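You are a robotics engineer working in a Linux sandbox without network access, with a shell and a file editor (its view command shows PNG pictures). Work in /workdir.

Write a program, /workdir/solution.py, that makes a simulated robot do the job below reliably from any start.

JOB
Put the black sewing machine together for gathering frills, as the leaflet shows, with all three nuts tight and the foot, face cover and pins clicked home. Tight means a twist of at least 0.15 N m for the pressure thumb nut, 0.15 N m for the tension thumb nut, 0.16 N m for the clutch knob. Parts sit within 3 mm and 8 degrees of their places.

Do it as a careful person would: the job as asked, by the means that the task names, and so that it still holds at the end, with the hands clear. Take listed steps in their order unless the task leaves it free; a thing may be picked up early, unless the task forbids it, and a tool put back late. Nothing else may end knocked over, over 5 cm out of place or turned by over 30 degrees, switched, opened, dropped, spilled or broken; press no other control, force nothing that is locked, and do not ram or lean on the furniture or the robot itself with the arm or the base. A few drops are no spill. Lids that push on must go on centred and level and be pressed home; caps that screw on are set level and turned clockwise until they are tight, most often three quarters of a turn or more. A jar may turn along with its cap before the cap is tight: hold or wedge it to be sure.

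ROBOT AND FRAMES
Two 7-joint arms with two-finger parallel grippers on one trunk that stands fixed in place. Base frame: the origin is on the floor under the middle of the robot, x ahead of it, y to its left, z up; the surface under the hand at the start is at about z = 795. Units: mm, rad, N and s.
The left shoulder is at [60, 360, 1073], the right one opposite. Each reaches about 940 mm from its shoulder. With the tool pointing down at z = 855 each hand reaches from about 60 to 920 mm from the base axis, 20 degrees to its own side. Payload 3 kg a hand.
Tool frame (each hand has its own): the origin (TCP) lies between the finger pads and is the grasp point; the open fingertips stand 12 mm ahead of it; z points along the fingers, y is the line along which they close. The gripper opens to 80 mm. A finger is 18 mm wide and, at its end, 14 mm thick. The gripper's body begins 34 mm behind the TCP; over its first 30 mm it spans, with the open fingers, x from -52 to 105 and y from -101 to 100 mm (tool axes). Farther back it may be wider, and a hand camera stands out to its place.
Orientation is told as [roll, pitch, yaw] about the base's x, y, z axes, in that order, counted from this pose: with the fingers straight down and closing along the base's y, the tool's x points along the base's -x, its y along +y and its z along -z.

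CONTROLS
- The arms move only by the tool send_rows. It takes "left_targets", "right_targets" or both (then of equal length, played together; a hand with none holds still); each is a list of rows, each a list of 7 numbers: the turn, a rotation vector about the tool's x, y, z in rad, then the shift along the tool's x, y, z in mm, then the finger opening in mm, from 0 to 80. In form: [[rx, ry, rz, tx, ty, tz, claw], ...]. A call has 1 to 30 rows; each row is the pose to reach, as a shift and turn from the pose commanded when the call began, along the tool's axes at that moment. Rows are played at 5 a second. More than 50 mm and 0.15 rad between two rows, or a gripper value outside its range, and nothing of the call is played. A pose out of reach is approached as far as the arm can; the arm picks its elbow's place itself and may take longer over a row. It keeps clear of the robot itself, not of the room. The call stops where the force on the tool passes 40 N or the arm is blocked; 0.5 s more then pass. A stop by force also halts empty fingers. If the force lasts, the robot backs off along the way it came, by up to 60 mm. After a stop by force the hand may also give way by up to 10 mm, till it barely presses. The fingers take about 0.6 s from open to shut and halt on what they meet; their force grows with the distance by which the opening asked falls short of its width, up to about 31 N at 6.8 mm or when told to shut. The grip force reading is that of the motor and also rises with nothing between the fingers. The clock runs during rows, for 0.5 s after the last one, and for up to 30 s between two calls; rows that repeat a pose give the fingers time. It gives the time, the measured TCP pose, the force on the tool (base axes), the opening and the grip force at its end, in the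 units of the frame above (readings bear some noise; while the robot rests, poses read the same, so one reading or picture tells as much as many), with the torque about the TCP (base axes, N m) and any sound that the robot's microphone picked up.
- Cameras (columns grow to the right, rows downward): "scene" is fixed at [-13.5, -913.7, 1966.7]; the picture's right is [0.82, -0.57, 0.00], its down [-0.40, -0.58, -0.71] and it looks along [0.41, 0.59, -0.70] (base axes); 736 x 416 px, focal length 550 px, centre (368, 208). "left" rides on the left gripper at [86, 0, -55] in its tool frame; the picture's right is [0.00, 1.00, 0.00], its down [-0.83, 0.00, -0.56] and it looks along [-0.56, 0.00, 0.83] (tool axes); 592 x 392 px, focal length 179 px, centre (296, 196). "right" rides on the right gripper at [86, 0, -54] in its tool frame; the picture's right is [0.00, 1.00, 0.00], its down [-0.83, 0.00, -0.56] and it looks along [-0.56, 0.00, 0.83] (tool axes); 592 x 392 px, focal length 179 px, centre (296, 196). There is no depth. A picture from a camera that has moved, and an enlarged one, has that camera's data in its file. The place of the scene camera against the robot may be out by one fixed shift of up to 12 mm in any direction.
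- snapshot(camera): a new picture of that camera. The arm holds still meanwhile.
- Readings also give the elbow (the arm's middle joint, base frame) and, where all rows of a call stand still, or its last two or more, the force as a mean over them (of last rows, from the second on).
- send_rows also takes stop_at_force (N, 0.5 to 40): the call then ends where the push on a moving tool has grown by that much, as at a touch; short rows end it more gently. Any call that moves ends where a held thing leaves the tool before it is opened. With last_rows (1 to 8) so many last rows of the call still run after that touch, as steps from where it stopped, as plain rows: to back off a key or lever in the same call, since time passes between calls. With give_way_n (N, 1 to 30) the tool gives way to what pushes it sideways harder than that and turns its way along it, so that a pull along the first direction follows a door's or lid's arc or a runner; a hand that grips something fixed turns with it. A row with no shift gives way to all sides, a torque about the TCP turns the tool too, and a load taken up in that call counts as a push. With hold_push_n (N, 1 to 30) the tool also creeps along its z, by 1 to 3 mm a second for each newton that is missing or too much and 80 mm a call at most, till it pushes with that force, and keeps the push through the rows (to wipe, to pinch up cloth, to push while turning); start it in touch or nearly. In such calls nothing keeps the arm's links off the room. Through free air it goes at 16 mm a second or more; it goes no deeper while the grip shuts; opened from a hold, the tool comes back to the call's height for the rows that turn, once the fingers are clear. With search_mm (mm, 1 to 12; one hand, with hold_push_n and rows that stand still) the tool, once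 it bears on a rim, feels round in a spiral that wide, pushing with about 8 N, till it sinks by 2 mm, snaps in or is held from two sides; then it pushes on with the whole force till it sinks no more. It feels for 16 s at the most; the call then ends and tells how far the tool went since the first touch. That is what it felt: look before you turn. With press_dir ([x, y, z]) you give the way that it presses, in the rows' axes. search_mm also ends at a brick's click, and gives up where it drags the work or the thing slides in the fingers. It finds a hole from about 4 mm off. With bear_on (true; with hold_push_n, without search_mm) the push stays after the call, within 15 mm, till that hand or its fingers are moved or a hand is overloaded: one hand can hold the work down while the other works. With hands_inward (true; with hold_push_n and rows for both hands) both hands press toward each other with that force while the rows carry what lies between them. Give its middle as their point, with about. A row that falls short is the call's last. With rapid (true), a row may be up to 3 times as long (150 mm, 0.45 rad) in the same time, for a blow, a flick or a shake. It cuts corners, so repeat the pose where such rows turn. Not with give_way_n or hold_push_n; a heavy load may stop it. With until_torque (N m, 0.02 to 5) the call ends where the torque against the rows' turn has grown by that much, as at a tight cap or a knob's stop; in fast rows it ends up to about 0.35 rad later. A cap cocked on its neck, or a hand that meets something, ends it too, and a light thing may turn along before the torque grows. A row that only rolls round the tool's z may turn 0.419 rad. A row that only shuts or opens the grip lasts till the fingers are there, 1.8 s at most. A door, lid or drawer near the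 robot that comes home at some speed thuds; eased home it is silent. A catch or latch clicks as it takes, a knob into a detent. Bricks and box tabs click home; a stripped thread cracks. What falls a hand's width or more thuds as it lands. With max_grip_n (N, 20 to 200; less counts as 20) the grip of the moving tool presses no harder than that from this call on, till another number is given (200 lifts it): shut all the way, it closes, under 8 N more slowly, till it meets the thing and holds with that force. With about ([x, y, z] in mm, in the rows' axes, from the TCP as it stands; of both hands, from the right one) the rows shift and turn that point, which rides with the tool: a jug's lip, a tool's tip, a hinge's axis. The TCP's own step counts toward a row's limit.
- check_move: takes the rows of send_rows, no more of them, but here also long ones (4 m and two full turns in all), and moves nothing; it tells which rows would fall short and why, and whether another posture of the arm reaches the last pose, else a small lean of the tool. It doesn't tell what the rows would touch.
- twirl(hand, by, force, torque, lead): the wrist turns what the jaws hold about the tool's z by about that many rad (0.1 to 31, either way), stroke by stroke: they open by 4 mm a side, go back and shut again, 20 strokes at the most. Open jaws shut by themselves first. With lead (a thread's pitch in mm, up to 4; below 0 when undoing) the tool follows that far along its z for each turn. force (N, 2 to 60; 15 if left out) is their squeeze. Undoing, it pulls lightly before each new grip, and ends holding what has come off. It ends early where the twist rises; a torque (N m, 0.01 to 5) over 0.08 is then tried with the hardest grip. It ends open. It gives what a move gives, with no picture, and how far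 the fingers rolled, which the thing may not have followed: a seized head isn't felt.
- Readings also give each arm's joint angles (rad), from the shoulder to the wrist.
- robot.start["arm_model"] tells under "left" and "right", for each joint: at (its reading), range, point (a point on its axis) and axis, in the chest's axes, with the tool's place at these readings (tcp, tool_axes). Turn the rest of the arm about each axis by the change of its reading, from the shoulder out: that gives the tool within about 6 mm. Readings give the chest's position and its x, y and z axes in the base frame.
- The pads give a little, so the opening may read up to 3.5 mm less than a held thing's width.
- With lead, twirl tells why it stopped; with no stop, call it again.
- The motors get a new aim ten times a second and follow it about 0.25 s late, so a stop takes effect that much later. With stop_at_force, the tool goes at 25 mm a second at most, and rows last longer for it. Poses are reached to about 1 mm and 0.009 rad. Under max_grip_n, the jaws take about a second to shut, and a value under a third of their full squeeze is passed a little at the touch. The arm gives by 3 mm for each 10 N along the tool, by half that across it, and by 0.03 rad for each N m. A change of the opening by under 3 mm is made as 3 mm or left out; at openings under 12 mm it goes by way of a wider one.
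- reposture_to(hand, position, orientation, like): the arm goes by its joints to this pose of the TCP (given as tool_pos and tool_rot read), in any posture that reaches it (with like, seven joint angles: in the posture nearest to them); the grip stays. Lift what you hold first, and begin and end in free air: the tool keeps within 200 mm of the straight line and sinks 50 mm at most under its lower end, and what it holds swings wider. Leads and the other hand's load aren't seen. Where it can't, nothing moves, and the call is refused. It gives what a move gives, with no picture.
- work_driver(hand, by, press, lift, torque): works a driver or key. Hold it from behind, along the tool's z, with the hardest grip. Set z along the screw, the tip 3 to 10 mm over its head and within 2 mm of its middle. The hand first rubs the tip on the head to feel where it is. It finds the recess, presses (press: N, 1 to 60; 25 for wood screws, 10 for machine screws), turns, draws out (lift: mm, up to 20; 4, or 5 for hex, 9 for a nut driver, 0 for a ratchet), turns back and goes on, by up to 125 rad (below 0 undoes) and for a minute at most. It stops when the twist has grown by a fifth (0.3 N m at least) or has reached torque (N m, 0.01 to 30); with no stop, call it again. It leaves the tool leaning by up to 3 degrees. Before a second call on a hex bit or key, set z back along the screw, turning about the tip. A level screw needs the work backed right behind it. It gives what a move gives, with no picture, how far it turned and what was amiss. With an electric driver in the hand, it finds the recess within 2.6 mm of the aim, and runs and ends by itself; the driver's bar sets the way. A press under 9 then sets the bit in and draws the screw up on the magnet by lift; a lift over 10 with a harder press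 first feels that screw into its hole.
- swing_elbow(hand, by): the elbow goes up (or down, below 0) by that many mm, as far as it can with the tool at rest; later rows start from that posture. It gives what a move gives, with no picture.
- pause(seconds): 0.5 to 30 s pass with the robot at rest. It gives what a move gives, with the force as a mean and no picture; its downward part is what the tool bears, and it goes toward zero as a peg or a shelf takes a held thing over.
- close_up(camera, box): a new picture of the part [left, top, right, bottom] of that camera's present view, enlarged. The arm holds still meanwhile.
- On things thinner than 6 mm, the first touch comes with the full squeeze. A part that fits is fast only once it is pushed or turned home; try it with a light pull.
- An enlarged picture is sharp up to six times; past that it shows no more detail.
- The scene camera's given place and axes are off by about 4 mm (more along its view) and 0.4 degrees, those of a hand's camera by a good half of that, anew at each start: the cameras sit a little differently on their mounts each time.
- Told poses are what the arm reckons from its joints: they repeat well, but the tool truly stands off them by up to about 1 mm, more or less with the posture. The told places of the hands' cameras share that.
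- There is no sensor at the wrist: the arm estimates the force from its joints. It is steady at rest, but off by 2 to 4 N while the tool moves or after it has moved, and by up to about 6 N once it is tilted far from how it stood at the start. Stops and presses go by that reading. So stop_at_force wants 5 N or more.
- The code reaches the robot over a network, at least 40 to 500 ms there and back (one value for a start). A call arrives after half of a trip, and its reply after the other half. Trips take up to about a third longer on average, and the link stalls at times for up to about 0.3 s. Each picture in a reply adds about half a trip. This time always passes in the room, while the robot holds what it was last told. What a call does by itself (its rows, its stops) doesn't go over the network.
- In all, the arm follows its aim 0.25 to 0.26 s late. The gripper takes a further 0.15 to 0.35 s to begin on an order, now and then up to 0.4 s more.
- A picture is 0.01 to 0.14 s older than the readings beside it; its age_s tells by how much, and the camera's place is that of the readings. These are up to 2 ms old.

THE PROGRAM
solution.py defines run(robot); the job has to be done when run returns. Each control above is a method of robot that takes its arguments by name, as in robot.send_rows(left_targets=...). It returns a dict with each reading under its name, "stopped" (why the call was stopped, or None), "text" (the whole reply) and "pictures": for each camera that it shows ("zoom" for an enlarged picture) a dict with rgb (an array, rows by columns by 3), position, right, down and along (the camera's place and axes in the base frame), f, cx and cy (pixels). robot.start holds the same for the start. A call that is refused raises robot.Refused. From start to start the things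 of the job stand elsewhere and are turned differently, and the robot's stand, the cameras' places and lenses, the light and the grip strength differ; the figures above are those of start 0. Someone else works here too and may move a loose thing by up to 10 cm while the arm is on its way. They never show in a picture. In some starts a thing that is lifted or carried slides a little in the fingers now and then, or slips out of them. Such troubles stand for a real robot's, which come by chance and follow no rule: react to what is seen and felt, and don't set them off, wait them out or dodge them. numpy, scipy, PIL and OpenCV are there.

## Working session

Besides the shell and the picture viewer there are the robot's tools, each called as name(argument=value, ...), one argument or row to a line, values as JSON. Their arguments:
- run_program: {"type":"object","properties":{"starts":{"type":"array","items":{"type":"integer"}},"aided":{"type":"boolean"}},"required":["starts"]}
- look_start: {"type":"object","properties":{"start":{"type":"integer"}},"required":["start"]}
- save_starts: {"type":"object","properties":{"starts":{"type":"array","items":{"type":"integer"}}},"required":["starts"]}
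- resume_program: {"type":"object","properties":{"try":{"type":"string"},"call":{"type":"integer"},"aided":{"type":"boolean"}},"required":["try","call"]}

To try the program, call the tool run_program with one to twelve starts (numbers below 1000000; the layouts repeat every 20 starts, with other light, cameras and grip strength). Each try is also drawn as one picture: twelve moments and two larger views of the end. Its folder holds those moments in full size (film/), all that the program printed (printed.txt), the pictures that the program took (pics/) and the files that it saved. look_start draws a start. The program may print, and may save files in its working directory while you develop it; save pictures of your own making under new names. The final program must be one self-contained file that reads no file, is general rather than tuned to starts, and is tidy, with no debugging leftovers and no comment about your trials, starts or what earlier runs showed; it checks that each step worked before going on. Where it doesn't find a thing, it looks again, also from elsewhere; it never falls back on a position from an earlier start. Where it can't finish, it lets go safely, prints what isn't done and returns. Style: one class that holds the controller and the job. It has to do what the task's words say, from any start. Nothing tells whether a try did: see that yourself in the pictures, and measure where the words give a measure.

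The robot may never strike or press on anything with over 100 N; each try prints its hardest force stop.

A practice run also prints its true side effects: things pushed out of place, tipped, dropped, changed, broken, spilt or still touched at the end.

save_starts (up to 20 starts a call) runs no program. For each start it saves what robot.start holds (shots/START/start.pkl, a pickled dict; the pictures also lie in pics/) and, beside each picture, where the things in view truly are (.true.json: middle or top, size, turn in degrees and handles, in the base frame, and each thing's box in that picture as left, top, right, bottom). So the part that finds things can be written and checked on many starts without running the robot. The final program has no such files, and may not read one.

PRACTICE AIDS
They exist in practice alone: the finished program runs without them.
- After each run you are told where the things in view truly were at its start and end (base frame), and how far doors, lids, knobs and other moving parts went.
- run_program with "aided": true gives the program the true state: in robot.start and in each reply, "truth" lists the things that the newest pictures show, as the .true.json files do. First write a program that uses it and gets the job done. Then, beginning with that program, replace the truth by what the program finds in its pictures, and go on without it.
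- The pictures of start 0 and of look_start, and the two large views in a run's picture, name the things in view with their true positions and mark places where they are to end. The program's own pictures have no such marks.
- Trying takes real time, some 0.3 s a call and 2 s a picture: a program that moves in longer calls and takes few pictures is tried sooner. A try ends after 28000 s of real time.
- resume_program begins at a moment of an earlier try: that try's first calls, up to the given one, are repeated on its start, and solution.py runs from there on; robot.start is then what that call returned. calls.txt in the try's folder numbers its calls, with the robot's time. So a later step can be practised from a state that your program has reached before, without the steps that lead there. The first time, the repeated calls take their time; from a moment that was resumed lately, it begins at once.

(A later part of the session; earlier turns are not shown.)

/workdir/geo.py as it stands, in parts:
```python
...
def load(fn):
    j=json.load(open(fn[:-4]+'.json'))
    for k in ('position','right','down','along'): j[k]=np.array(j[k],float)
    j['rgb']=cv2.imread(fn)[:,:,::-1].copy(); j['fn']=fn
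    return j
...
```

```bash
cd /workdir; cat src/a_head.py src/b_const.py src/c_motion.py
```

```text
"""Sets up the black sewing machine for gathering frills, in the order of the leaflet.

Units are mm, rad and N. A pose is a 4 x 4 matrix. The machine's frame has its origin in the
middle of the bed's top, x to the back, y toward the needle end and z up.
"""
import cv2
import numpy as np
from scipy import ndimage
from scipy.optimize import least_squares, linear_sum_assignment
from scipy.spatial.transform import Rotation

X, Y, Z = np.eye(3)
HANDS = ("left", "right")
DOWN = np.diag([-1.0, 1.0, -1.0, 1.0])


def unit(v):
    v = np.asarray(v, float)
    return v / np.linalg.norm(v, axis=-1, keepdims=True)


def shift(x=0.0, y=0.0, z=0.0):
    pose = np.eye(4)
    pose[:3, 3] = x, y, z
    return pose


def turn(axis, degrees):
    return twist([*(unit(axis) * np.radians(degrees)), 0, 0, 0])


def twist(six):
    """The pose with this rotation vector and shift."""
    pose = shift(*six[3:6])
    pose[:3, :3] = Rotation.from_rotvec(np.array(six[:3], float)).as_matrix()
    return pose


def untwist(pose):
    return np.r_[Rotation.from_matrix(pose[:3, :3]).as_rotvec(), pose[:3, 3]]


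def roll_pitch_yaw(pose):
    yaw = np.arctan2(pose[1, 0], pose[0, 0])
    rest = turn(Z, -np.degrees(yaw)) @ pose
    return [float(np.arctan2(-rest[1, 2], rest[1, 1])), float(np.arctan2(-rest[2, 0], rest[0, 0])), float(yaw)]


def inv(pose):
    return np.linalg.inv(pose)


def apply(pose, points):
    return np.asarray(points, float) @ pose[:3, :3].T + pose[:3, 3]


def box(x, y, z, frame=np.eye(4)):
    """An obstacle with these spans in the given frame, as its pose and half sizes."""
    spans = np.array([x, y, z], float)
    return frame @ shift(*spans.mean(1)), np.ptp(spans, axis=1) / 2


# The hand as balls (x, y, z, radius) in the tool's frame; FINGER's y counts from the pad's face.
HAND = np.array([(0, y, z, 19) for y in np.linspace(-83, 83, 9) for z in (-52, -70, -86)]
                + [(-40, y, z, 14) for y in (-7, 7) for z in (-54, -70)]
                + [(90, -8, -66, 22), (90, 8, -66, 22), (55, 0, -85, 13), (0, -92, -105, 17),
                   (0, -65, -120, 13), (0, 70, -130, 25), (0, 0, -135, 46), (0, 0, -170, 46)], float)
FINGER = np.array([(x, 7.3, z, 7.3) for x in (-3, 3) for z in (4.7, -2)]
                  + [(0, 14, -14, 9), (0, 18, -27, 10)], float)

# Obstacles in the machine's frame, as spans of x, y and z.
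TABLE = -60.3
MACHINE = [((-102, 102), (-193, 193), (TABLE, -5)), ((-90, 90), (-181, 181), (-5, 0)),
           ((-23, 23), (50, 98), (68, 197)), ((-10, 15), (70, 84), (10, 70)),
           ((-66, -23), (58, 86), (104, 132)), ((-13, 13), (61, 87), (190, 240)),
           ((-33, 33), (-165, 60), (122, 183)), ((-16, 16), (-100, 0), (183, 196)),
           ((-40, 40), (-180, -85), (0, 130)), ((-57, -30), (-140, -115), (60, 140)),
           ((-17, 17), (-233, -160), (130, 164))]
ROOM = [((-262, 470), (-2000, 662), (-200, TABLE)), ((462, 700), (-2000, 2000), (-800, 2000)),
        ((-2000, 700), (660, 900), (-800, 2000)), ((335, 440), (410, 585), (TABLE, 170))]
# The robot's own platform, mast and head, in the base frame.
STAND = [((-210, 180), (-470, 470), (600, 740)), ((-195, -120), (-38, 38), (740, 1600)),
         ((-215, -15), (-90, 90), (1430, 1650))]


class Trouble(Exception):
    """Something did not go as it should."""


class SewingMachineJob:
    """The controller of both arms, their eyes, and the job."""

    def __init__(self, robot):
        self.robot = robot
        self.now = robot.start
        self.random = np.random.default_rng(0)
        self.arms = {hand: self.read_arm(hand) for hand in HANDS}
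        self.claw = {hand: 80.0 for hand in HANDS}
        self.load = {hand: np.zeros((0, 4)) for hand in HANDS}
        self.mount = {hand: np.eye(4) for hand in HANDS}
        self.machine = None
        self.fixed = [box(*spans) for spans in STAND]
        self.things = {}
        self.heard = ""
        self.aim = {}

    # ---------------------------------------------------------------- kinematics

    def read_arm(self, hand):
        """The arm's joints, and balls that cover its links, in the posture of the start."""
        model, chest = self.now["arm_model"][hand], np.array(self.now["chest position"])
        point, axis = model["point"] + chest, unit(model["axis"])
        tool = shift(*(model["tcp"] + chest))
        tool[:3, :3] = Rotation.from_matrix(np.array(model["tool_axes"]).T).as_matrix()
        shoulder, upper, elbow, wrist = point[0], point[2], point[3], point[4]
        forearm = axis[4] * np.sign(axis[4] @ (wrist - elbow))
        balls = [(0, shoulder - Z * d, 70) for d in (90, 170, 250)]
        balls += [(2, shoulder + axis[1] * d, 62) for d in (-60, 60)]
        balls += [(2, shoulder + (upper - shoulder) * k, 60) for k in (0.3, 0.55, 0.8)]
        balls += [(3, elbow + axis[3] * d, 60) for d in (-55, 0, 55)]
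        balls += [(4, wrist - forearm * d, 58) for d in (350, 280, 215)]
        balls += [(5, wrist - forearm * d + axis[5] * 70, 36) for d in (160, 110, 60)]
        balls += [(5, wrist + axis[5] * d, 50) for d in (0, 40, 75)]
        balls += [(6, apply(tool, (0, 0, z)), 47) for z in (-205, -240)]
        cross = np.array([np.cross(np.eye(3), a) for a in axis])
        link, middle, radius = map(np.array, zip(*balls))
        return dict(at=np.array(model["at"]), limits=np.array(model["range"]).T, point=point, axis=axis,
                    cross=cross, tool=tool, link=link, middle=middle, radius=radius)

    def links(self, hand, q):
        """For each of the postures q, how its eight links stand against the start."""
        arm = self.arms[hand]
        angle = (np.atleast_2d(q) - arm["at"])[..., None, None]
        rot = np.eye(3) + np.sin(angle) * arm["cross"] + (1 - np.cos(angle)) * (arm["cross"] @ arm["cross"])
        links = np.tile(np.eye(4), (len(rot), 8, 1, 1))
        links[:, 1:, :3, :3] = rot
        links[:, 1:, :3, 3] = arm["point"] - (rot @ arm["point"][..., None])[..., 0]
        for i in range(2, 8):
            links[:, i] = links[:, i - 1] @ links[:, i]
        return links

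    def solve(self, hand, pose, seeds, rounds=40):
        """Postures near the seeds that put the tool at the pose, and which of them truly do."""
        arm, q = self.arms[hand], np.array(seeds, float, ndmin=2)
        low, high = arm["limits"]
        for k in range(rounds):
            links = self.links(hand, q)
            tool = links[:, 7] @ arm["tool"]
            axis = (links[:, :7, :3, :3] @ arm["axis"][..., None])[..., 0]
            point = (links[:, :7, :3, :3] @ arm["point"][..., None])[..., 0] + links[:, :7, :3, 3]
            miss = np.c_[(pose[:3, 3] - tool[:, :3, 3]) / 300,
                         Rotation.from_matrix(pose[:3, :3] @ tool[:, :3, :3].mT).as_rotvec()]
            jacobian = np.concatenate([np.cross(axis, tool[:, None, :3, 3] - point) / 300, axis], 2).mT
            inverse = jacobian.mT @ np.linalg.inv(jacobian @ jacobian.mT + 1e-3 * np.eye(6))
            step = (inverse @ miss[..., None])[..., 0]
            if k < rounds - 4:
                inward = 0.5 * (np.maximum(0, low + 0.45 - q) - np.maximum(0, q - high + 0.45))
                step += inward - (inverse @ jacobian @ inward[..., None])[..., 0]
            q = np.clip(q + step / np.maximum(1, np.abs(step).max(1, keepdims=True) / 0.5), low, high)
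        return q, np.abs(miss).max(1) < 0.004

    def joints(self, hand):
        return np.array(self.now[hand + "_joint angles"])

    def tool(self, hand):
        pose = shift(*self.now[hand + "_tool_pos"])
        pose[:3, :3] = Rotation.from_euler("xyz", self.now[hand + "_tool_rot"]).as_matrix()
        return pose @ DOWN

    # ---------------------------------------------------------------- keeping clear

    def obstacles(self, skip=()):
        return self.fixed + [b for name, thing in self.things.items() if name not in skip for b in thing["boxes"]]

    @staticmethod
    def box_gap(middles, radii, boxes):
        """The least gap between balls (posture, ball, 3) and boxes, for each posture."""
        gap = np.full(len(middles), np.inf)
        for pose, half in boxes:
            out = np.abs((middles - pose[:3, 3]) @ pose[:3, :3]) - half
            apart = np.sqrt((np.maximum(out, 0) ** 2).sum(2)) + np.minimum(out.max(2), 0)
            gap = np.minimum(gap, (apart - radii).min(1))
        return gap

    @staticmethod
    def ball_gap(middles, radii, others, other_radii):
        apart = np.linalg.norm(middles[:, :, None] - others[:, None], axis=3)
        return (apart - radii[:, None] - other_radii).min((1, 2))

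    def hand_balls(self, hand, tools, claw=None, fingers=True):
        """Middles (pose, ball, 3) and radii of the hand and its load at these tool poses."""
        finger = FINGER + (0, (self.claw[hand] if claw is None else claw) / 2, 0, 0)
        balls = np.vstack([HAND, finger, finger * (1, -1, 1, 1), self.load[hand]]) if fingers else HAND
        tools = np.reshape(tools, (-1, 4, 4))
        return balls[:, :3] @ tools[:, :3, :3].mT + tools[:, None, :3, 3], balls[:, 3]

    def arm_balls(self, hand, q):
        arm, links = self.arms[hand], self.links(hand, q)
        moved = links[:, arm["link"]]
        middles = (moved[..., :3, :3] @ arm["middle"][..., None])[..., 0] + moved[..., :3, 3]
        return middles, arm["radius"], links[:, 7] @ arm["tool"]

    def gap(self, hand, q, with_hand=True):
        """How far the arm is from the room, the other arm and itself, for each posture."""
        link = self.arms[hand]["link"]
        arm, radii, tools = self.arm_balls(hand, q)
        body, body_radii = self.hand_balls(hand, tools, fingers=with_hand)
        other = HANDS[hand == "left"]
        far, far_radii, far_tool = self.arm_balls(other, self.joints(other))
        far_body, far_body_radii = self.hand_balls(other, far_tool)
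        far, far_radii = np.hstack([far, far_body[:, ::3]]), np.r_[far_radii, far_body_radii[::3] + 15]
        outer = np.hstack([arm[:, link >= 5], body]), np.r_[radii[link >= 5], body_radii]
        fore = (link == 4) | (link == 5) & (radii < 40)
        gaps = [self.box_gap(arm[:, link > 2], radii[link > 2], self.obstacles()),
                self.ball_gap(*outer, arm[:, link <= 2], radii[link <= 2]),
                self.ball_gap(body[:, :len(HAND) - 2], body_radii[:len(HAND) - 2], arm[:, fore], radii[fore]),
                self.ball_gap(np.hstack([arm, body[:, ::3]]), np.r_[radii, body_radii[::3]], far, far_radii) - 25,
                self.box_gap(body, body_radii, self.obstacles() if with_hand else self.fixed[:len(STAND)])]
        return np.min(gaps, axis=0)

    def hand_gap(self, hand, poses, claw=None, skip=()):
        return self.box_gap(*self.hand_balls(hand, poses, claw), self.obstacles(skip))

    # ---------------------------------------------------------------- planning

    def posture(self, hand, poses, wide=False):
        """The best posture at the first pose from which the arm can run through the others, and its cost."""
        low, high = self.arms[hand]["limits"]
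        start = self.joints(hand)
        usual = np.array([0, 0, 0, 2.1, 0, 1.0, -0.8])
        seeds = usual + self.random.uniform(-1, 1, (32, 7)) * (1.8, 1.2, 1.8, 0.7, 2.4, 1.2, 2.6)
        if wide:
            seeds = np.vstack([seeds, self.random.uniform(low, high, (300, 7))])
        first, good = self.solve(hand, poses[0], np.vstack([start, seeds]))
        first = q = first[good]
        gap, room = np.full(len(q), np.inf), np.full(len(q), np.inf)
        for pose in [poses[0]] + [p for a, b in zip(poses, poses[1:]) for p in self.between(a, b, 60, 0.5)]:
            if len(q):
                q, good = self.solve(hand, pose, q, 7)
                gap = np.minimum(gap, np.where(good, self.gap(hand, q, with_hand=False), -np.inf))
                room = np.minimum(room, np.minimum(q - low, high - q).min(1))
        cost = (0.25 * np.linalg.norm((first - start) * (1, 1, 1, 1, 0.7, 0.7, 0.4), axis=1)
                + 0.3 * np.linalg.norm((first - usual) * (0.8, 1, 0.8, 0, 0.8, 0, 0.2), axis=1)
                + np.maximum(0, 60 - gap) / 15 + 8 * np.maximum(0, 0.3 - room) + 1.5 * (first[:, 5] < 0.15))
        cost[(gap < 12) | (room < 0.06)] = np.inf
        return (first[cost.argmin()], cost.min()) if np.isfinite(cost).any() else (None, np.inf)

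    def choose(self, hand, ways, claw=None, skip=(), need=2.0):
        """Of several ways (lists of tool poses) the best one that is clear, as cost, way and first posture."""
        gaps = np.array([self.hand_gap(hand, [p for a, b in zip(way, way[1:]) for p in self.between(a, b, 15, 0.3)]
                                       + way[:1], claw, skip).min() for way in ways])
        best = np.inf, None, None
        for wide in (False, True):
            for k in np.argsort(-gaps):
                tight = max(0, 20 - gaps[k]) / 6
                if gaps[k] >= need and tight + 1.2 < best[0]:
                    q, cost = self.posture(hand, ways[k], wide)
                    if cost + tight < best[0]:
                        best = cost + tight, ways[k], q
            if best[0] < 6:
                break
        return best

    @staticmethod
    def between(a, b, step, angle):
        """Poses on the straight way from a to b, b included."""
        way = untwist(inv(a) @ b)
        count = int(max(1, np.ceil(np.linalg.norm(way[3:]) / step), np.ceil(np.linalg.norm(way[:3]) / angle)))
        return [a @ twist(way * k / count) for k in range(1, count + 1)]

    def route(self, hand, goal):
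        """Postures that lead to the goal with straight runs of the joints clear of everything."""
        start = self.joints(hand)
        ends = self.gap(hand, [start, goal])

        def free(a, b):
            q = np.linspace(a, b, int(np.abs(b - a).max() / 0.04) + 2)
            need = [end - 3 + 60 * np.abs(q - at).max(1) for end, at in zip(ends, (start, goal))]
            need = np.minimum(30, np.min(need, axis=0))
            return all((self.gap(hand, q[k::4]) >= need[k::4]).all() for k in (2, 0, 1, 3) if len(q) > k)

        def raised(q):
            tool = self.links(hand, q)[0, 7] @ self.arms[hand]["tool"]
            lifted, good = self.solve(hand, shift(z=max(0, 1130 - tool[2, 3])) @ tool, q, 15)
            return lifted[0] if good[0] else q

        def shortest(path):
            if len(path) < 3:
                return path
            far = next(k for k in range(len(path) - 1, 0, -1) if k == 1 or free(path[0], path[k]))
            return path[:1] + shortest(path[far:])

        if free(start, goal):
            return [start, goal]
        trees = [[[start]], [[goal]]]
        low, high = self.arms[hand]["limits"] + np.array([[0.1], [-0.1]])
        aims = [raised(start), raised(goal), raised((start + goal) / 2)]
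        for k in range(500):
            spread = min(1.2, 0.2 + k / 100)
            aim = aims[k % 3] if k < 6 else np.clip(aims[k % 3] + self.random.normal(0, spread, 7), low, high)
            if self.gap(hand, aim)[0] < 30:
                continue
            joined = []
            for tree in trees:
                near = sorted(tree, key=lambda path: np.linalg.norm(path[-1] - aim))[:2]
                path = next((path for path in near if free(path[-1], aim)), None)
                if path:
                    tree.append(path + [aim])
                    joined.append(tree[-1])
            if len(joined) == 2:
                return shortest(joined[0] + joined[1][-2::-1])
        raise Trouble(f"no free way for the {hand} arm")

    # ---------------------------------------------------------------- moving

    def call(self, control, **arguments):
        self.now = getattr(self.robot, control)(**arguments)
        self.heard += self.now["text"]
        self.aim = {}
        return self.now

    def plain(self, hand, a, b):
        """Whether reposture_to will run the joints straight from a to b."""
        tools = self.links(hand, np.linspace(a, b, 9))[:, 7] @ self.arms[hand]["tool"]
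        places = tools[:, :3, 3]
        upright = (tools[:, :3, :3] @ tools[0, 2, :3])[:, 2].min() > np.cos(np.radians(16))
        return (np.linalg.norm(places - np.linspace(places[0], places[-1], 9), axis=1).max() < 120
                and places[:, 2].min() > places[[0, -1], 2].min() - 30 and np.abs(b - a)[:6].max() < 1.6
                and (upright or not len(self.load[hand])))

    def travel(self, hand, goal):
        """Takes the arm to the posture through free air, in runs that are too short to stray."""
        path = self.route(hand, goal)
        for a, b in zip(path, path[1:]):
            while np.abs(b - a).max() > 1e-6:
                a = next(q for k in 0.85 ** np.arange(40) if self.plain(hand, a, q := a + (b - a) * k))
                pose = self.links(hand, a)[0, 7] @ self.arms[hand]["tool"]
                try:
                    self.call("reposture_to", hand=hand, position=pose[:3, 3].tolist(),
                              orientation=roll_pitch_yaw(pose @ DOWN), like=a.tolist())
                except self.robot.Refused:
                    self.move(hand, pose)
                if self.now["stopped"]:
                    raise Trouble(f"the {hand} arm was stopped on its way")

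    def move(self, hand, pose, step=30, hold=0, **options):
        """Moves the tool straight to the pose; tells whether it got there without a stop."""
        here = self.aim.get(hand, self.tool(hand))
        rows = [[*untwist(inv(here) @ p), self.claw[hand]] for p in self.between(here, pose, step, 0.12)]
        rows = np.array(rows + rows[-1:] * hold)
        self.call("send_rows", **{hand + "_targets": rows[:30].tolist()}, **options)
        if len(rows) > 30 and not self.now["stopped"]:
            return self.move(hand, pose, step, hold, **options)
        if not self.now["stopped"] and np.linalg.norm(self.tool(hand)[:3, 3] - pose[:3, 3]) > 2:
            self.aim = {hand: pose}
        return not self.now["stopped"]

    def grip(self, hand, claw, **options):
        self.claw[hand] = float(claw)
        self.call("send_rows", **{hand + "_targets": [[0, 0, 0, 0, 0, 0, self.claw[hand]]] * 2}, **options)
        return self.now[hand + "_opening"]
```

```bash
cd /workdir; cat mech.py harness.py; cat pics.py last.sh build.sh
```

```text
from job import *
from harness import *
T0=dict(case=(321,368,740,0),bobbin=(806,244,740,0),plate=(397,456,740,64),foot=(351,225,740,-128),face=(443,362,740,-9),
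  disc1=(601,426,756,0),disc2=(572,473,756,0),short=(575,-246,740,0),tnut=(340,-86,740,0),long=(678,174,740,0),pnut=(564,-192,740,0),
  wheel=(459,-256,740,0),washer=(630,379,756,0),knob=(422,-389,740,0),felt1=(652,458,756,0),felt2=(623,504,756,0),reel1=(633,-201,740,0),reel2=(783,-57,740,0),
  pin1=(672,420,757,0),pin2=(691,391,757,0))
SZ=dict(case=(15.3,15.3,11),bobbin=(10,10,12),plate=(33.5,31.5,14),foot=(16,16,32),face=(61,22,23),disc1=(13,13,4),disc2=(13,13,4),short=(8,8,12),tnut=(13,13,13),long=(6.5,6.5,19),
  pnut=(12,12,16),wheel=(65,65,27),washer=(15.5,15.5,4),knob=(22,22,17),felt1=(14,14,4),felt2=(14,14,4),reel1=(15.5,15.5,42),reel2=(15.5,15.5,42),pin1=(5,5,60),pin2=(5,5,60))
PARK=np.array([0,-0.9,0,2.2,0,1.8,0])
SEEN=set()
class Mech(SewingMachineJob):
    def setup(s):
        s.machine=shift(539.65,70.3,800.3); s.fixed+=[box(*b,s.machine) for b in MACHINE+ROOM]
        s.fixed.append(box((0,150),(-213,213),(0,270),shift(705,-348,740)@turn(Z,-3)))
        s.fixed.append(box((-95,95),(-60,60),(0,8),shift(630,440,740)@turn(Z,-58)))
        for n,(x,y,z,a) in T0.items(): s.put(n,shift(x,y,z)@turn(Z,a))
    def put(s,n,pose):
        a,b,h=SZ[n]; s.things[n]=dict(pose=pose,boxes=[box((-a,a),(-b,b),(0,h),pose)])
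    def grasp(s,tip,tilt=0): return shift(0,0,tip)@turn(Y,-tilt)@DOWN@shift(0,0,-12)
    def park(s,h): s.travel(h,PARK)
    def zoom(s,h,X,size):
        c=s.tool(h)@CAM; d=apply(inv(c),X); u,v=296+179.4*d[0]/d[2],196+179.4*d[1]/d[2]
        hh=min(196,max(32.7,179.4*size/2/d[2])); w=hh*592/392
        u=np.clip(u,w,592-w); v=np.clip(v,hh,392-hh)
        print('   pic',s.robot.n+1)
        r=s.robot.close_up(camera=h,box=[float(u-w),float(v-hh),float(u+w),float(v+hh)])
        tr=r.get('truth',[]); tr=tr['things'] if isinstance(tr,dict) else tr
        for t in tr:
            p=apply(inv(s.machine),t['centre'])
            key=(t['name'],tuple(t['centre']),t['tilt'],t['yaw'])
            if key in SEEN: continue
            SEEN.add(key)
            if abs(p[0])<130 and abs(p[1])<300 and p[2]>-30: print('      TRUTH',t['name'],p.round(1),t['size'],t['yaw'],t['tilt'],np.array(t['foot_top_z'])-800.3)
        return r['pictures']['zoom']
    def move(s,h,pose,*a,**k):
        ok=super().move(h,pose,*a,**k); e=untwist(inv(pose)@s.tool(h)); return ok
    def inhand(s,h,size=60,z=10): s.zoom(h,apply(s.tool(h),(0,0,z)),size)
    def pick(s,h,n,G,width,angles=range(0,360,30),up=80,force=None):
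        P=s.things[n]['pose']
        ways=[[shift(z=up)@P@turn(Z,a)@G,P@turn(Z,a)@G] for a in angles]
        claw=min(80,width+14)
        c,way,q=s.choose(h,ways,claw,skip=[n],need=0.5); print('PICK',n,c,q)
        s.grip(h,claw); s.travel(h,q); s.move(h,shift(z=12)@way[1]); s.move(h,way[1],step=4,stop_at_force=8)
        s.grip(h,0,**({'max_grip_n':force} if force else {})); s.held=inv(way[1])@P
        a,b,hh=SZ[n]; r=min(a,b); 
        s.load[h]=np.array([[*apply(s.held,(x,0,hh/2)),max(r,hh/2)] for x in (-(a-r),0,a-r)]); del s.things[n]
        s.move(h,shift(z=10)@way[1],step=5); s.move(h,way[0])
    def bring(s,h,seat,G,angles,back):
        S=s.machine@seat
        ways=[[S@shift(z=back)@turn(Z,a)@G,S@turn(Z,a)@G] for a in angles]
        l=s.load[h]; s.load[h]=np.zeros((0,4))
        c,way,q=s.choose(h,ways,need=-100); s.load[h]=l; print('BRING',c,q)
        s.travel(h,q); s.axis=S[:3,2]; s.home=way[1]; s.away=way[0]
    def push(s,h,f=20,n=10,**o): s.still(h,n,hold_push_n=f,press_dir=[float(x) for x in -s.tool(h)[:3,:3].T@s.axis],**o)
    def at(s,d): return shift(*(s.axis*d))@s.home
    def down(s,h,d,step=1.5,force=6): 
        ok=s.move(h,s.at(d),step=step,stop_at_force=force); print('   depth',s.depth(h)); return ok
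    def depth(s,h): return round(float((s.tool(h)[:3,3]-s.home[:3,3])@s.axis),2)
    def release(s,h,by=5):
        s.grip(h,min(80,s.now[h+'_opening']+by)); s.load[h]=np.zeros((0,4))
        s.move(h,shift(*(s.axis*10))@s.tool(h),step=5); s.move(h,s.away)
    def still(s,h,n=3,**o): 
        s.call('send_rows',**{h+'_targets':[[0,0,0,0,0,0,s.claw[h]]]*n},**o); print('   depth',s.depth(h))
CAM=shift(86,0,-55); CAM[:3,:3]=np.array([[0,1,0],[-.827,0,-.562],[-.562,0,.827]]).T
FRONT=turn(Y,-90); LEFT=turn(X,-90)@turn(Z,90); RIGHT=turn(X,90)@turn(Z,90)
"""Practice harness: logs calls, keeps checkpoints."""
import pickle, json, os, time, numpy as np
np.set_printoptions(precision=2,suppress=True,linewidth=190)
class Proxy:
    def __init__(s,robot,n=0,verbose=True):
        s._r=robot; s.n=n; s.start=robot.start; s.Refused=robot.Refused; s.job=None; s.verbose=verbose
    def __getattr__(s,name):
        f=getattr(s._r,name)
        def g(**kw):
            try: r=f(**kw)
            except s.Refused as e:
                print('   REFUSED',name,e); raise
            s.n+=1
            if s.verbose and 'left_tool_pos' in r and name not in('snapshot','close_up') and (s.verbose>1 or r['stopped'] or 'heard' in r or 'out of reach' in r['text'] or name!='reposture_to' and (len(kw)>1 or 'mean force' in r['text'])):
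                hs=[kw['hand']] if 'hand' in kw else [h for h in('left','right') if h+'_targets' in kw]
                for h in hs:
                    p=np.array(r[h+'_tool_pos'])
                    if s.job is not None and s.job.machine is not None: p=np.linalg.inv(s.job.machine)[:3]@np.r_[p,1]
                    o={k:(np.round(v,2).tolist() if k!='hand' else v) for k,v in kw.items() if k not in('left_targets','right_targets','hand','position','orientation','like')}
                    dq=f" dq={np.abs(np.array(kw['like'])-r[h+'_joint angles']).max():.2f}" if 'like' in kw else ''
                    print(f"  #{s.n} {r['time']} {name[:6]} {h[0]} p={p.round(1).tolist()} F={r[h+'_ft_force']} M={np.linalg.norm(r[h+'_moment']):.2f} o={r[h+'_opening']}/{r[h+'_gripper_force']}{dq}",'STOP' if r['stopped'] else '',*o.values(), ('q='+str(np.round(r[h+'_joint angles'],2).tolist())) if s.verbose>1 else '')
                for l in r['text'].split('\n'):
                    if l and 'changed by as much' not in l and not l.startswith(('time','left_','right_','chest','left joints','right joints','stops so far','hardest press')): print('      >>',l.replace('the commanded pose now lies on the row\'s line, as far along as the tool got','').replace('the force on the tool changed by as much as was asked','force'))
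            return r
        return g
def checkpoint(J,tag):
    d={k:v for k,v in J.__dict__.items() if k not in('robot',)}
    d['now']={k:v for k,v in d['now'].items() if k!='pictures'}
    pickle.dump((J.robot.n,d),open(f'state_{tag}.pkl','wb')); print(f'== CHECKPOINT {tag} call {J.robot.n}')
def begin(cls,robot,verbose=True):
    if robot.start.get('time',1)<0.01:
        P=Proxy(robot,0,verbose); J=cls(P); J.resumed=None
    else:
        import glob
        best=None
        for f in sorted(glob.glob('/workdir/runs/*/state_*.pkl'))[::-1]:
            try: n_,d_=pickle.load(open(f,'rb'))
            except Exception: continue
            dt=robot.start['time']-d_['now']['time']
            dq=max(np.abs(np.array(robot.start[h+'_joint angles'])-d_['now'][h+'_joint angles']).max() for h in('left','right'))
            e=dq*100+abs(dt)
            if best is None or e<best[0]-1e-9: best=(e,f,n_,d_)
            if e<0.1: break
        _,fn,n,d=best; print('resumed',fn,best[0])
        J=cls.__new__(cls); J.__dict__.update(d); P=J.robot=Proxy(robot,n,verbose); J.resumed=fn.split('state_')[1][:-4]
        if 'left_tool_pos' in robot.start: J.now=robot.start
    P.job=J
    return J
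import sys,glob
from geo import *
d=sys.argv[1] if len(sys.argv)>1 and not sys.argv[1].isdigit() and sys.argv[1]!='-' else sorted(glob.glob('/workdir/runs/*'))[-1]
if not d.startswith('/'): d=glob.glob('/workdir/runs/'+d+'*')[0]
ks=[int(a) for a in sys.argv[1:] if a.isdigit()]
fs=[f for f in sorted(glob.glob(d+'/pics/*.png')) if not f.split('/')[-1].startswith('000')]
print([f.split('/')[-1][:-4] for f in fs])
if ks: fs=[f for f in fs if int(f.split('/')[-1].split('_')[0]) in ks]
fs=fs[-12:]
save('/workdir/v/a.png',sheet([gam(load(f)['rgb'],0.75) for f in fs],3,[f.split('/')[-1][:-4] for f in fs]))
d=$(ls -d /workdir/runs/* | tail -1); echo $d; cat $d/printed.txt; date
cat src/[a-z]_*.py > job.py
```

```bash
cd /workdir; cat runs/015_start20/printed.txt | cut -c1-220; python pics.py 015_start20; ls runs/015_start20 runs/015_start20/film
```

```text
20 [{'name': 'bobbin case', 'centre': [321.0, 368.0, 745.0], 'size': [31.0, 31.0, 11.0], 'yaw': 137.0, 'tilt': 0, 'foot_top_z': [740.0, 751.0]}, {'name': 'wound bobbin', 'centre': [806.0, 244.0, 746.0], 'size': [19.0, 20
PICK disc1 2.5203944435085823 [-0.05  0.36 -0.06  2.24  0.04  0.54 -0.68]
  #2 3.8 send_r l p=[-53.4, 349.2, 376.8] F=[-0.7, -0.3, 0.3] M=0.11 o=40.1/0.0  
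  #5 8.7 send_r l p=[62.0, 355.1, -33.6] F=[1.1, -0.8, 2.4] M=0.35 o=40.1/0.1  8 
  #6 10.2 send_r l p=[62.0, 355.1, -33.6] F=[1.1, -0.6, 2.5] M=0.34 o=25.2/32.3  
BRING 7.506664581416738 [-0.91 -0.58  1.92  2.78 -2.07  1.03  0.14]
  #23 37.4 send_r l p=[-41.3, 72.1, 117.2] F=[-1.6, -1.6, -0.2] M=0.29 o=25.2/31.7 STOP 6 
   depth 0.35
  #24 39.2 send_r l p=[-41.2, 72.3, 118.1] F=[-1.0, -2.1, 0.8] M=0.23 o=30.2/0.1  
PICK disc2 3.0487461804624107 [-0.39  0.32  0.17  2.31 -0.1   0.52 -2.76]
  #27 43.9 send_r l p=[-101.0, 71.3, 117.3] F=[-0.3, -1.2, -1.0] M=0.31 o=40.3/0.0  
   REFUSED reposture_to it found no way there; nothing moved
  #34 59.1 send_r l p=[32.6, 403.4, -33.5] F=[1.1, -3.7, 1.2] M=0.61 o=40.3/0.1  8 
  #35 60.6 send_r l p=[32.4, 403.3, -33.5] F=[0.3, -3.4, 1.7] M=0.53 o=25.2/32.1  
BRING 7.4968171069787015 [-0.89 -0.58  1.92  2.79 -2.06  1.03 -1.43]
  #53 87.0 send_r l p=[-57.3, 72.6, 117.8] F=[0.0, -3.6, -2.8] M=0.30 o=25.2/32.1 STOP 6 
   depth 12.35
  #54 88.5 send_r l p=[-57.3, 72.6, 117.7] F=[-1.2, -2.1, -1.3] M=0.25 o=30.2/0.0  
   pic 57
      TRUTH tension disc [-48.6  72.7 116.7] [26.0, 26.0, 4.0] -90.0 90 [102.7 131.7]
      TRUTH tension disc [-32.6  72.7 116.7] [26.0, 26.0, 4.0] 89.0 90 [ 99.7 134.7]
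PICK short 4.916571186726465 [-0.29  0.4   0.48  2.29 -0.37  0.52 -1.1 ]
  #62 102.8 send_r r p=[-231.4, -430.2, 512.8] F=[0.4, 0.7, 0.9] M=0.19 o=30.2/0.0  
  #66 110.1 send_r r p=[36.1, -317.2, -45.8] F=[1.0, -0.9, 1.3] M=0.10 o=30.2/0.0  8 
  #67 111.6 send_r r p=[35.9, -317.5, -46.0] F=[0.7, -0.5, 0.7] M=0.17 o=15.1/31.3  
BRING 6.716105938009195 [ 0.79  0.61  0.48  2.11 -2.03  1.62 -0.53]
   pic 80
      TRUTH short spring [-74.6  71.7 114.7] [16.0, 16.0, 12.0] -90.0 90 [107.7 122.7]
  #81 134.3 send_r r p=[-79.4, 72.6, 117.4] F=[5.0, -1.7, 0.6] M=0.14 o=15.1/32.3 STOP 6 
   depth 26.45
  #82 135.7 send_r r p=[-79.3, 72.5, 118.1] F=[5.2, -2.3, 0.3] M=0.20 o=20.2/0.1  
      >> heard: thud
   pic 85
      TRUTH short spring [-80.6  71.7   5.7] [16.0, 16.0, 12.0] -87.0 180 [-0.3 11.7]
PICK tnut 3.6328532770654 [ 0.3   0.09  0.44  2.75 -0.12  0.32 -2.81]
  #86 139.2 send_r r p=[-113.8, 71.8, 117.6] F=[6.0, -3.0, 1.3] M=0.28 o=40.3/0.0  
  #90 146.5 send_r r p=[-200.2, -155.8, -45.2] F=[0.8, -0.2, 0.6] M=0.05 o=40.3/0.1  8 
  #91 148.0 send_r r p=[-200.1, -155.9, -45.2] F=[0.4, -0.2, 0.4] M=0.04 o=25.7/32.1  
BRING 6.692023920668462 [ 0.75  0.63  0.52  2.12 -2.04  1.65  1.03]
   pic 112
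  #113 175.4 send_r r p=[-72.1, 72.6, 117.8] F=[4.4, -2.5, -0.5] M=0.27 o=25.7/32.3 STOP 6 
   depth 7.15
== CHECKPOINT tnut0 call 113
  #114 203.4 twirl r p=[-71.3, 73.0, 117.6] F=[6.0, -2.1, -0.4] M=0.15 o=40.8/0.0  6.3 15 0.25 1.0 
      >> fingers rolled: 6.301
      >> strokes: 3
6.35
   pic 115
  #116 232.3 twirl r p=[-70.4, 72.7, 117.7] F=[5.6, -2.0, -0.6] M=0.15 o=40.8/0.0  6.3 15 0.25 1.0 
      >> fingers rolled: 6.301
      >> strokes: 3
5.45
   pic 117
  #118 262.1 twirl r p=[-69.8, 72.9, 117.8] F=[5.7, -1.3, -0.8] M=0.26 o=40.8/0.1  6.3 15 0.25 1.0 
      >> fingers rolled: 6.301
      >> strokes: 3
4.75
   pic 119
['073_zoom', '102_zoom', '108_zoom', '139_zoom', '143_zoom', '146_zoom', '149_zoom']
runs/015_start20:
calls.txt
film
film.png
pics
printed.txt
solution.py
state_tnut0.pkl

runs/015_start20/film:
00_0s.png
01_17s.png
02_29s.png
03_49s.png
04_66s.png
05_83s.png
06_94s.png
07_114s.png
08_137s.png
09_162s.png
10_203s.png
11_262s.png
```

View /workdir/v/a.png

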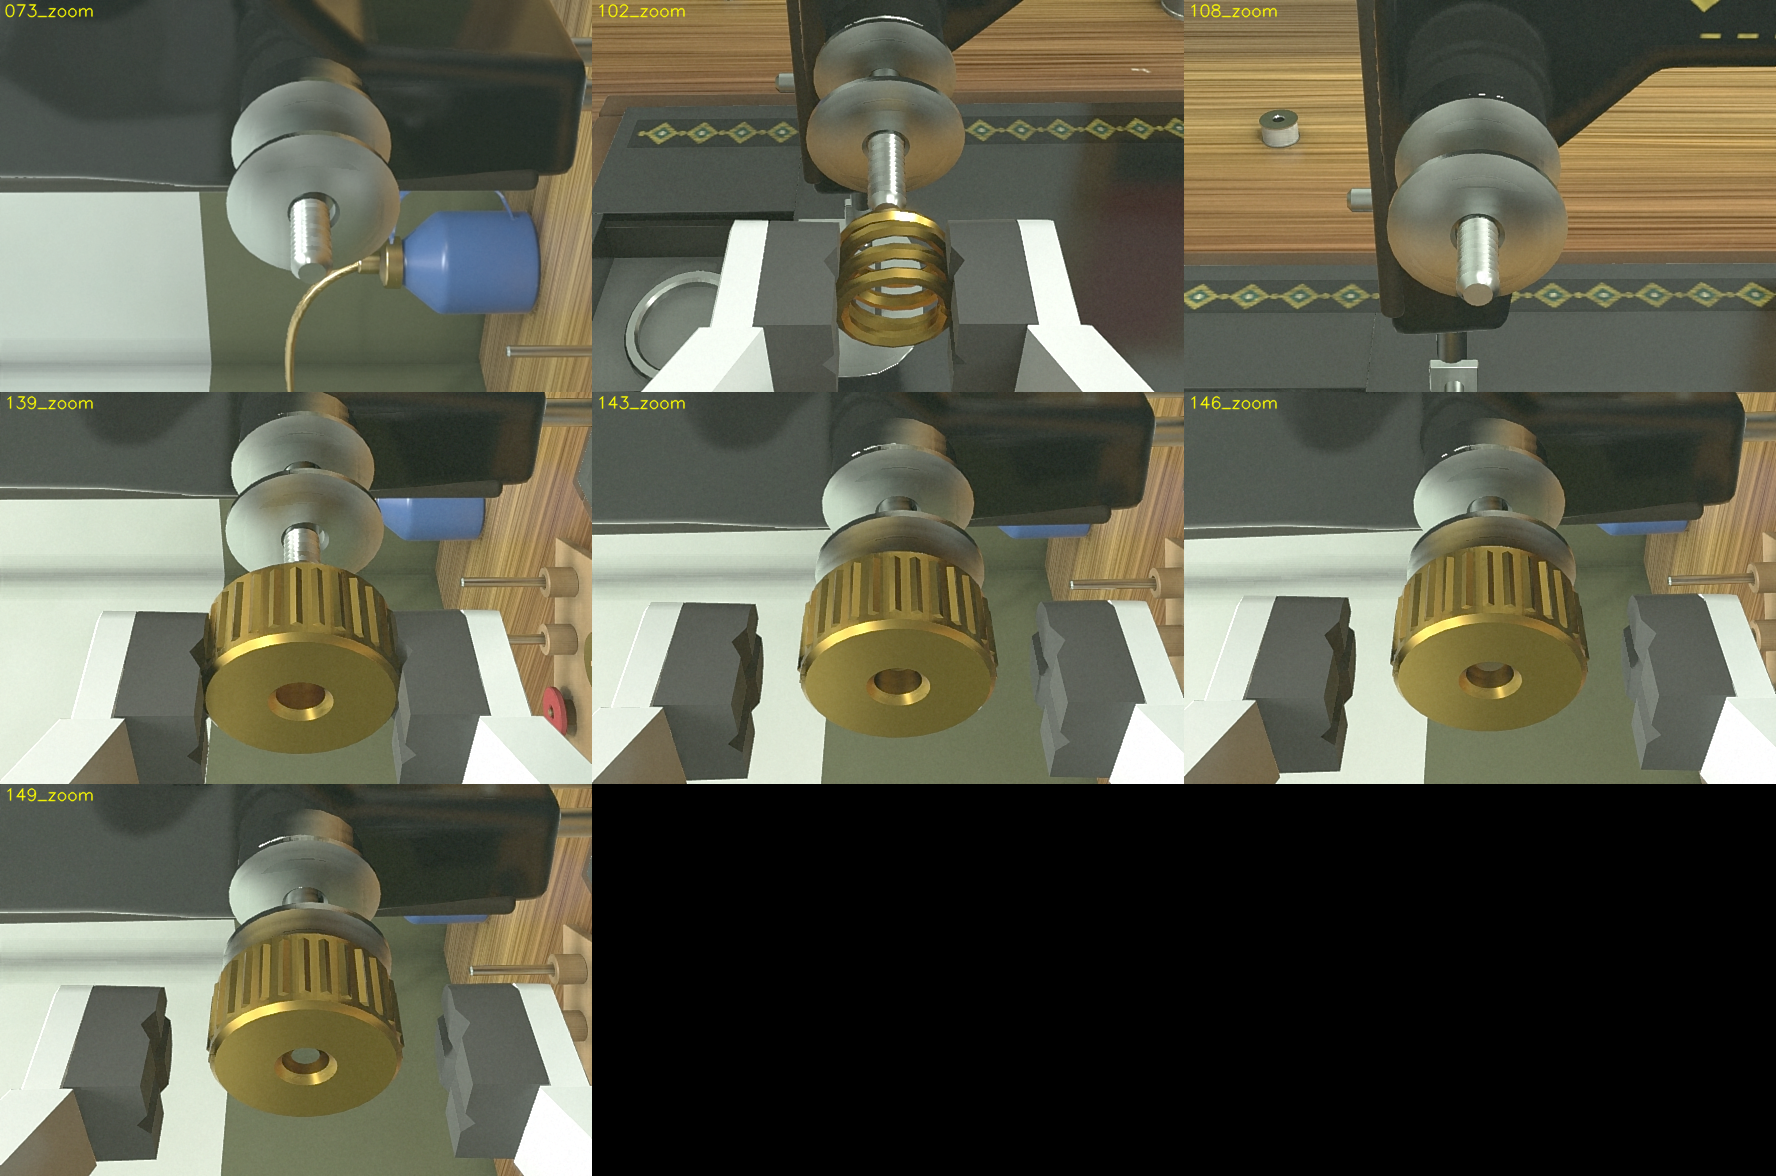

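```bash
cd /workdir; cat runs/015_start0/printed.txt | cut -c1-200; cat runs/015_start40/printed.txt | cut -c1-200; python pics.py 015_start0; python - <<'E'
import json
for s in (0,):
    d=json.load(open(f'/workdir/shots/{s}/pics/000_scene.true.json')) if False else None
import glob
print(glob.glob('/workdir/shots/0/*')+glob.glob('/workdir/shots/0/pics/*'))
E
```

```text
0 [{'name': 'bobbin case', 'centre': [321.0, 368.0, 745.0], 'size': [31.0, 31.0, 11.0], 'yaw': 137.0, 'tilt': 0, 'foot_top_z': [740.0, 751.0]}, {'name': 'wound bobbin', 'centre': [806.0, 244.0, 746.0]
PICK foot 2.7610807362924286 [ 0.28 -0.11  0.18  2.95  0.07  0.31 -0.27]
  #2 4.3 send_r l p=[-92.2, 413.8, 431.3] F=[0.1, -0.1, 0.1] M=0.07 o=28.5/0.1  
  #5 9.8 send_r l p=[-181.4, 149.0, -32.6] F=[0.0, -0.5, 0.0] M=0.07 o=28.5/0.0  8 
  #6 11.3 send_r l p=[-181.5, 149.0, -32.6] F=[-0.2, -0.6, 0.1] M=0.07 o=13.3/30.9  
BRING 3.1496072056742666 [ 0.13  0.    0.16  2.66 -0.    0.48  0.11]
  #11 19.4 send_r l p=[-76.2, 171.8, 27.3] F=[1.3, -0.3, 0.0] M=0.40 o=13.3/31.2 STOP 6 
   depth -0.7
  #12 20.9 send_r l p=[-76.2, 171.8, 27.3] F=[1.4, -0.2, -0.2] M=0.42 o=25.5/0.0  
   pic 15
      TRUTH gathering foot [-84.6 173.7  15.7] [18.0, 32.0, 32.0] -100.0 90 [-0.3 31.7]
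  #18 30.2 send_r r p=[-231.4, -430.2, 513.0] F=[-1.0, 0.9, -1.4] M=0.20 o=26.2/0.0  
6.524886131086864 [ 1.83  0.98 -0.83  1.69 -0.22  0.6   1.67] [73.33 43.33  4.97 -9.78  3.37]
   pic 21
  #22 39.4 send_r r p=[-83.3, 173.9, 22.1] F=[-0.9, -1.9, 2.1] M=0.23 o=26.2/0.0  8 
  #23 41.0 send_r r p=[-82.4, 173.5, 21.9] F=[-1.0, -2.4, 1.7] M=0.22 o=13.3/31.1  
  #26 44.9 send_r r p=[-41.9, 78.3, 21.7] F=[-4.6, -2.3, 0.3] M=0.44 o=13.3/30.9 STOP 
      >> stopped in row 2 (right hand): the force on the tool passed its limit at 40 N (the readings are from after the stop); the commanded pose is now the measured one
   pic 27
      TRUTH gathering foot [-43.6  78.7  15.7] [18.0, 32.0, 32.0] -90.0 91 [-0.3 31.7]
== CHECKPOINT foot1 call 27
  #28 46.9 send_r r p=[-42.0, 78.5, 21.7] F=[-4.0, -2.8, -0.6] M=0.59 o=13.3/30.8 STOP 6 
   depth -0.3
  #29 48.7 send_r r p=[-42.9, 78.6, 21.6] F=[-4.0, -3.3, -1.4] M=0.58 o=80.2/0.0  
   pic 31
      TRUTH gathering foot [-43.6  78.7  15.7] [18.0, 32.0, 32.0] -90.0 90 [-0.3 31.7]
== CHECKPOINT foot2 call 32
  #33 54.7 send_r r p=[-30.4, 124.4, 21.2] F=[-1.5, -3.1, 1.1] M=0.32 o=80.2/0.1  6 
   depth 12.6
   pic 34
      TRUTH gathering foot [-43.6  92.7  15.7] [18.0, 32.0, 32.0] -93.0 90 [-0.3 31.7]
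  #35 59.1 send_r r p=[-14.2, 124.5, 22.6] F=[-1.7, -1.6, 0.6] M=0.25 o=80.2/0.1  6 
   depth -3.6
   pic 36
  #37 63.2 send_r r p=[-11.1, 125.9, 21.4] F=[-25.2, -7.0, -0.5] M=1.11 o=80.2/0.1  26 [-0.71, 0.0, 0.71] 
   depth -6.7
   pic 39
40 [{'name': 'bobbin case', 'centre': [321.0, 368.0, 745.0], 'size': [31.0, 31.0, 11.0], 'yaw': 137.0, 'tilt': 0, 'foot_top_z': [740.0, 751.0]}, {'name': 'wound bobbin', 'centre': [806.0, 244.0, 746.0
PICK long 4.860542020511308 [-0.71  1.28  1.3   1.74 -1.32  1.27 -2.19]
  #2 4.5 send_r l p=[-77.9, 367.7, 396.0] F=[0.6, 0.4, 0.5] M=0.14 o=26.8/0.0  
  #6 11.3 send_r l p=[138.6, 104.1, 22.3] F=[2.6, 1.0, 1.5] M=0.37 o=26.8/0.0 STOP 
      >> the left forearm leant on something, up to 48 N
      >> stopped in row 3 (left hand): the arm was blocked; the commanded pose is now the measured one
  #7 13.2 send_r l p=[142.8, 115.4, 27.1] F=[1.9, -0.1, 1.6] M=0.25 o=26.8/0.1 STOP 8 
      >> the left forearm leant on something, up to 42 N
      >> stopped in row 3 (left hand): the arm was blocked (forearm on something outside); the commanded pose is now the measured one
  #8 14.6 send_r l p=[142.8, 115.3, 27.1] F=[1.8, -0.1, 1.6] M=0.23 o=0.0/26.1  
  #9 16.4 send_r l p=[143.9, 114.8, 6.6] F=[1.9, 1.0, 1.4] M=0.28 o=0.0/26.5 STOP 
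      >> the left forearm leant on something, up to 29 N
      >> stopped in row 7 (left hand): the arm was blocked; the commanded pose is now the measured one
  #10 17.3 send_r l p=[143.1, 113.1, 9.2] F=[1.5, 0.5, -0.5] M=0.22 o=0.0/26.7 STOP 
      >> the left forearm leant on something, up to 21 N
      >> stopped in row 2 (left hand): the arm was blocked; the commanded pose is now the measured one
BRING 6.198915241582572 [-0.06 -0.08  0.47  2.12  0.04  1.09  0.39]
   pic 15
  #16 26.7 send_r l p=[0.6, 74.0, 250.0] F=[1.6, -0.1, 2.2] M=0.19 o=0.0/26.6 STOP 6 
   depth 27.0
  #17 28.1 send_r l p=[0.8, 74.9, 250.1] F=[1.9, -0.4, 1.9] M=0.28 o=4.0/0.0  
   pic 20
PICK pnut inf None
  #22 33.5 send_r r p=[-231.2, -430.3, 513.1] F=[-0.5, -1.0, 0.0] M=0.20 o=38.5/0.0  
Traceback (most recent call last):
  File "solution.py", line 37, in run
    G=J.grasp(3); J.pick(h,'pnut',G,24); J.bring(h,shift(0,74,222),G,range(0,360,45),50)
                  ~~~~~~^^^^^^^^^^^^^^^
  File "/workdir/mech.py", line 43, in pick
    s.grip(h,claw); s.travel(h,q); s.move(h,shift(z=12)@way[1]); s.move(h,way[1],step=4,stop_at_force=8)
                    ~~~~~~~~^^^^^
  File "/workdir/job.py", line 333, in travel
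    path = self.route(hand, goal)
  File "/workdir/job.py", line 274, in route
    ends = self.gap(hand, [start, goal])
  File "/workdir/job.py", line 206, in gap
    arm, radii, tools = self.arm_balls(hand, q)
                        ~~~~~~~~~~~~~~^^^^^^^^^
  File "/workdir/job.py", line 198, in arm_balls
    arm, links = self.arms[hand], self.links(hand, q)
                                  ~~~~~~~~~~^^^^^^^^^
  File "/workdir/job.py", line 133, in links
    angle = (np.atleast_2d(q) - arm["at"])[..., None, None]
             ~~~~~~~~~~~~~^^^
ValueError: setting an array element with a sequence. The requested array has an inhomogeneous shape after 1 dimensions. The detected shape was (2,) + inhomogeneous part.
['018_zoom', '026_zoom', '034_zoom', '038_zoom', '042_zoom', '045_zoom', '049_zoom']
['/workdir/shots/0/start.pkl', '/workdir/shots/0/pics', '/workdir/shots/0/pics/000_scene.png', '/workdir/shots/0/pics/000_left.json', '/workdir/shots/0/pics/000_left.png', '/workdir/shots/0/pics/000_scene.json', '/workdir/shots/0/pics/000_scene.true.json', '/workdir/shots/0/pics/000_right.true.json', '/workdir/shots/0/pics/000_right.png', '/workdir/shots/0/pics/000_left.true.json', '/workdir/shots/0/pics/000_right.json']
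```

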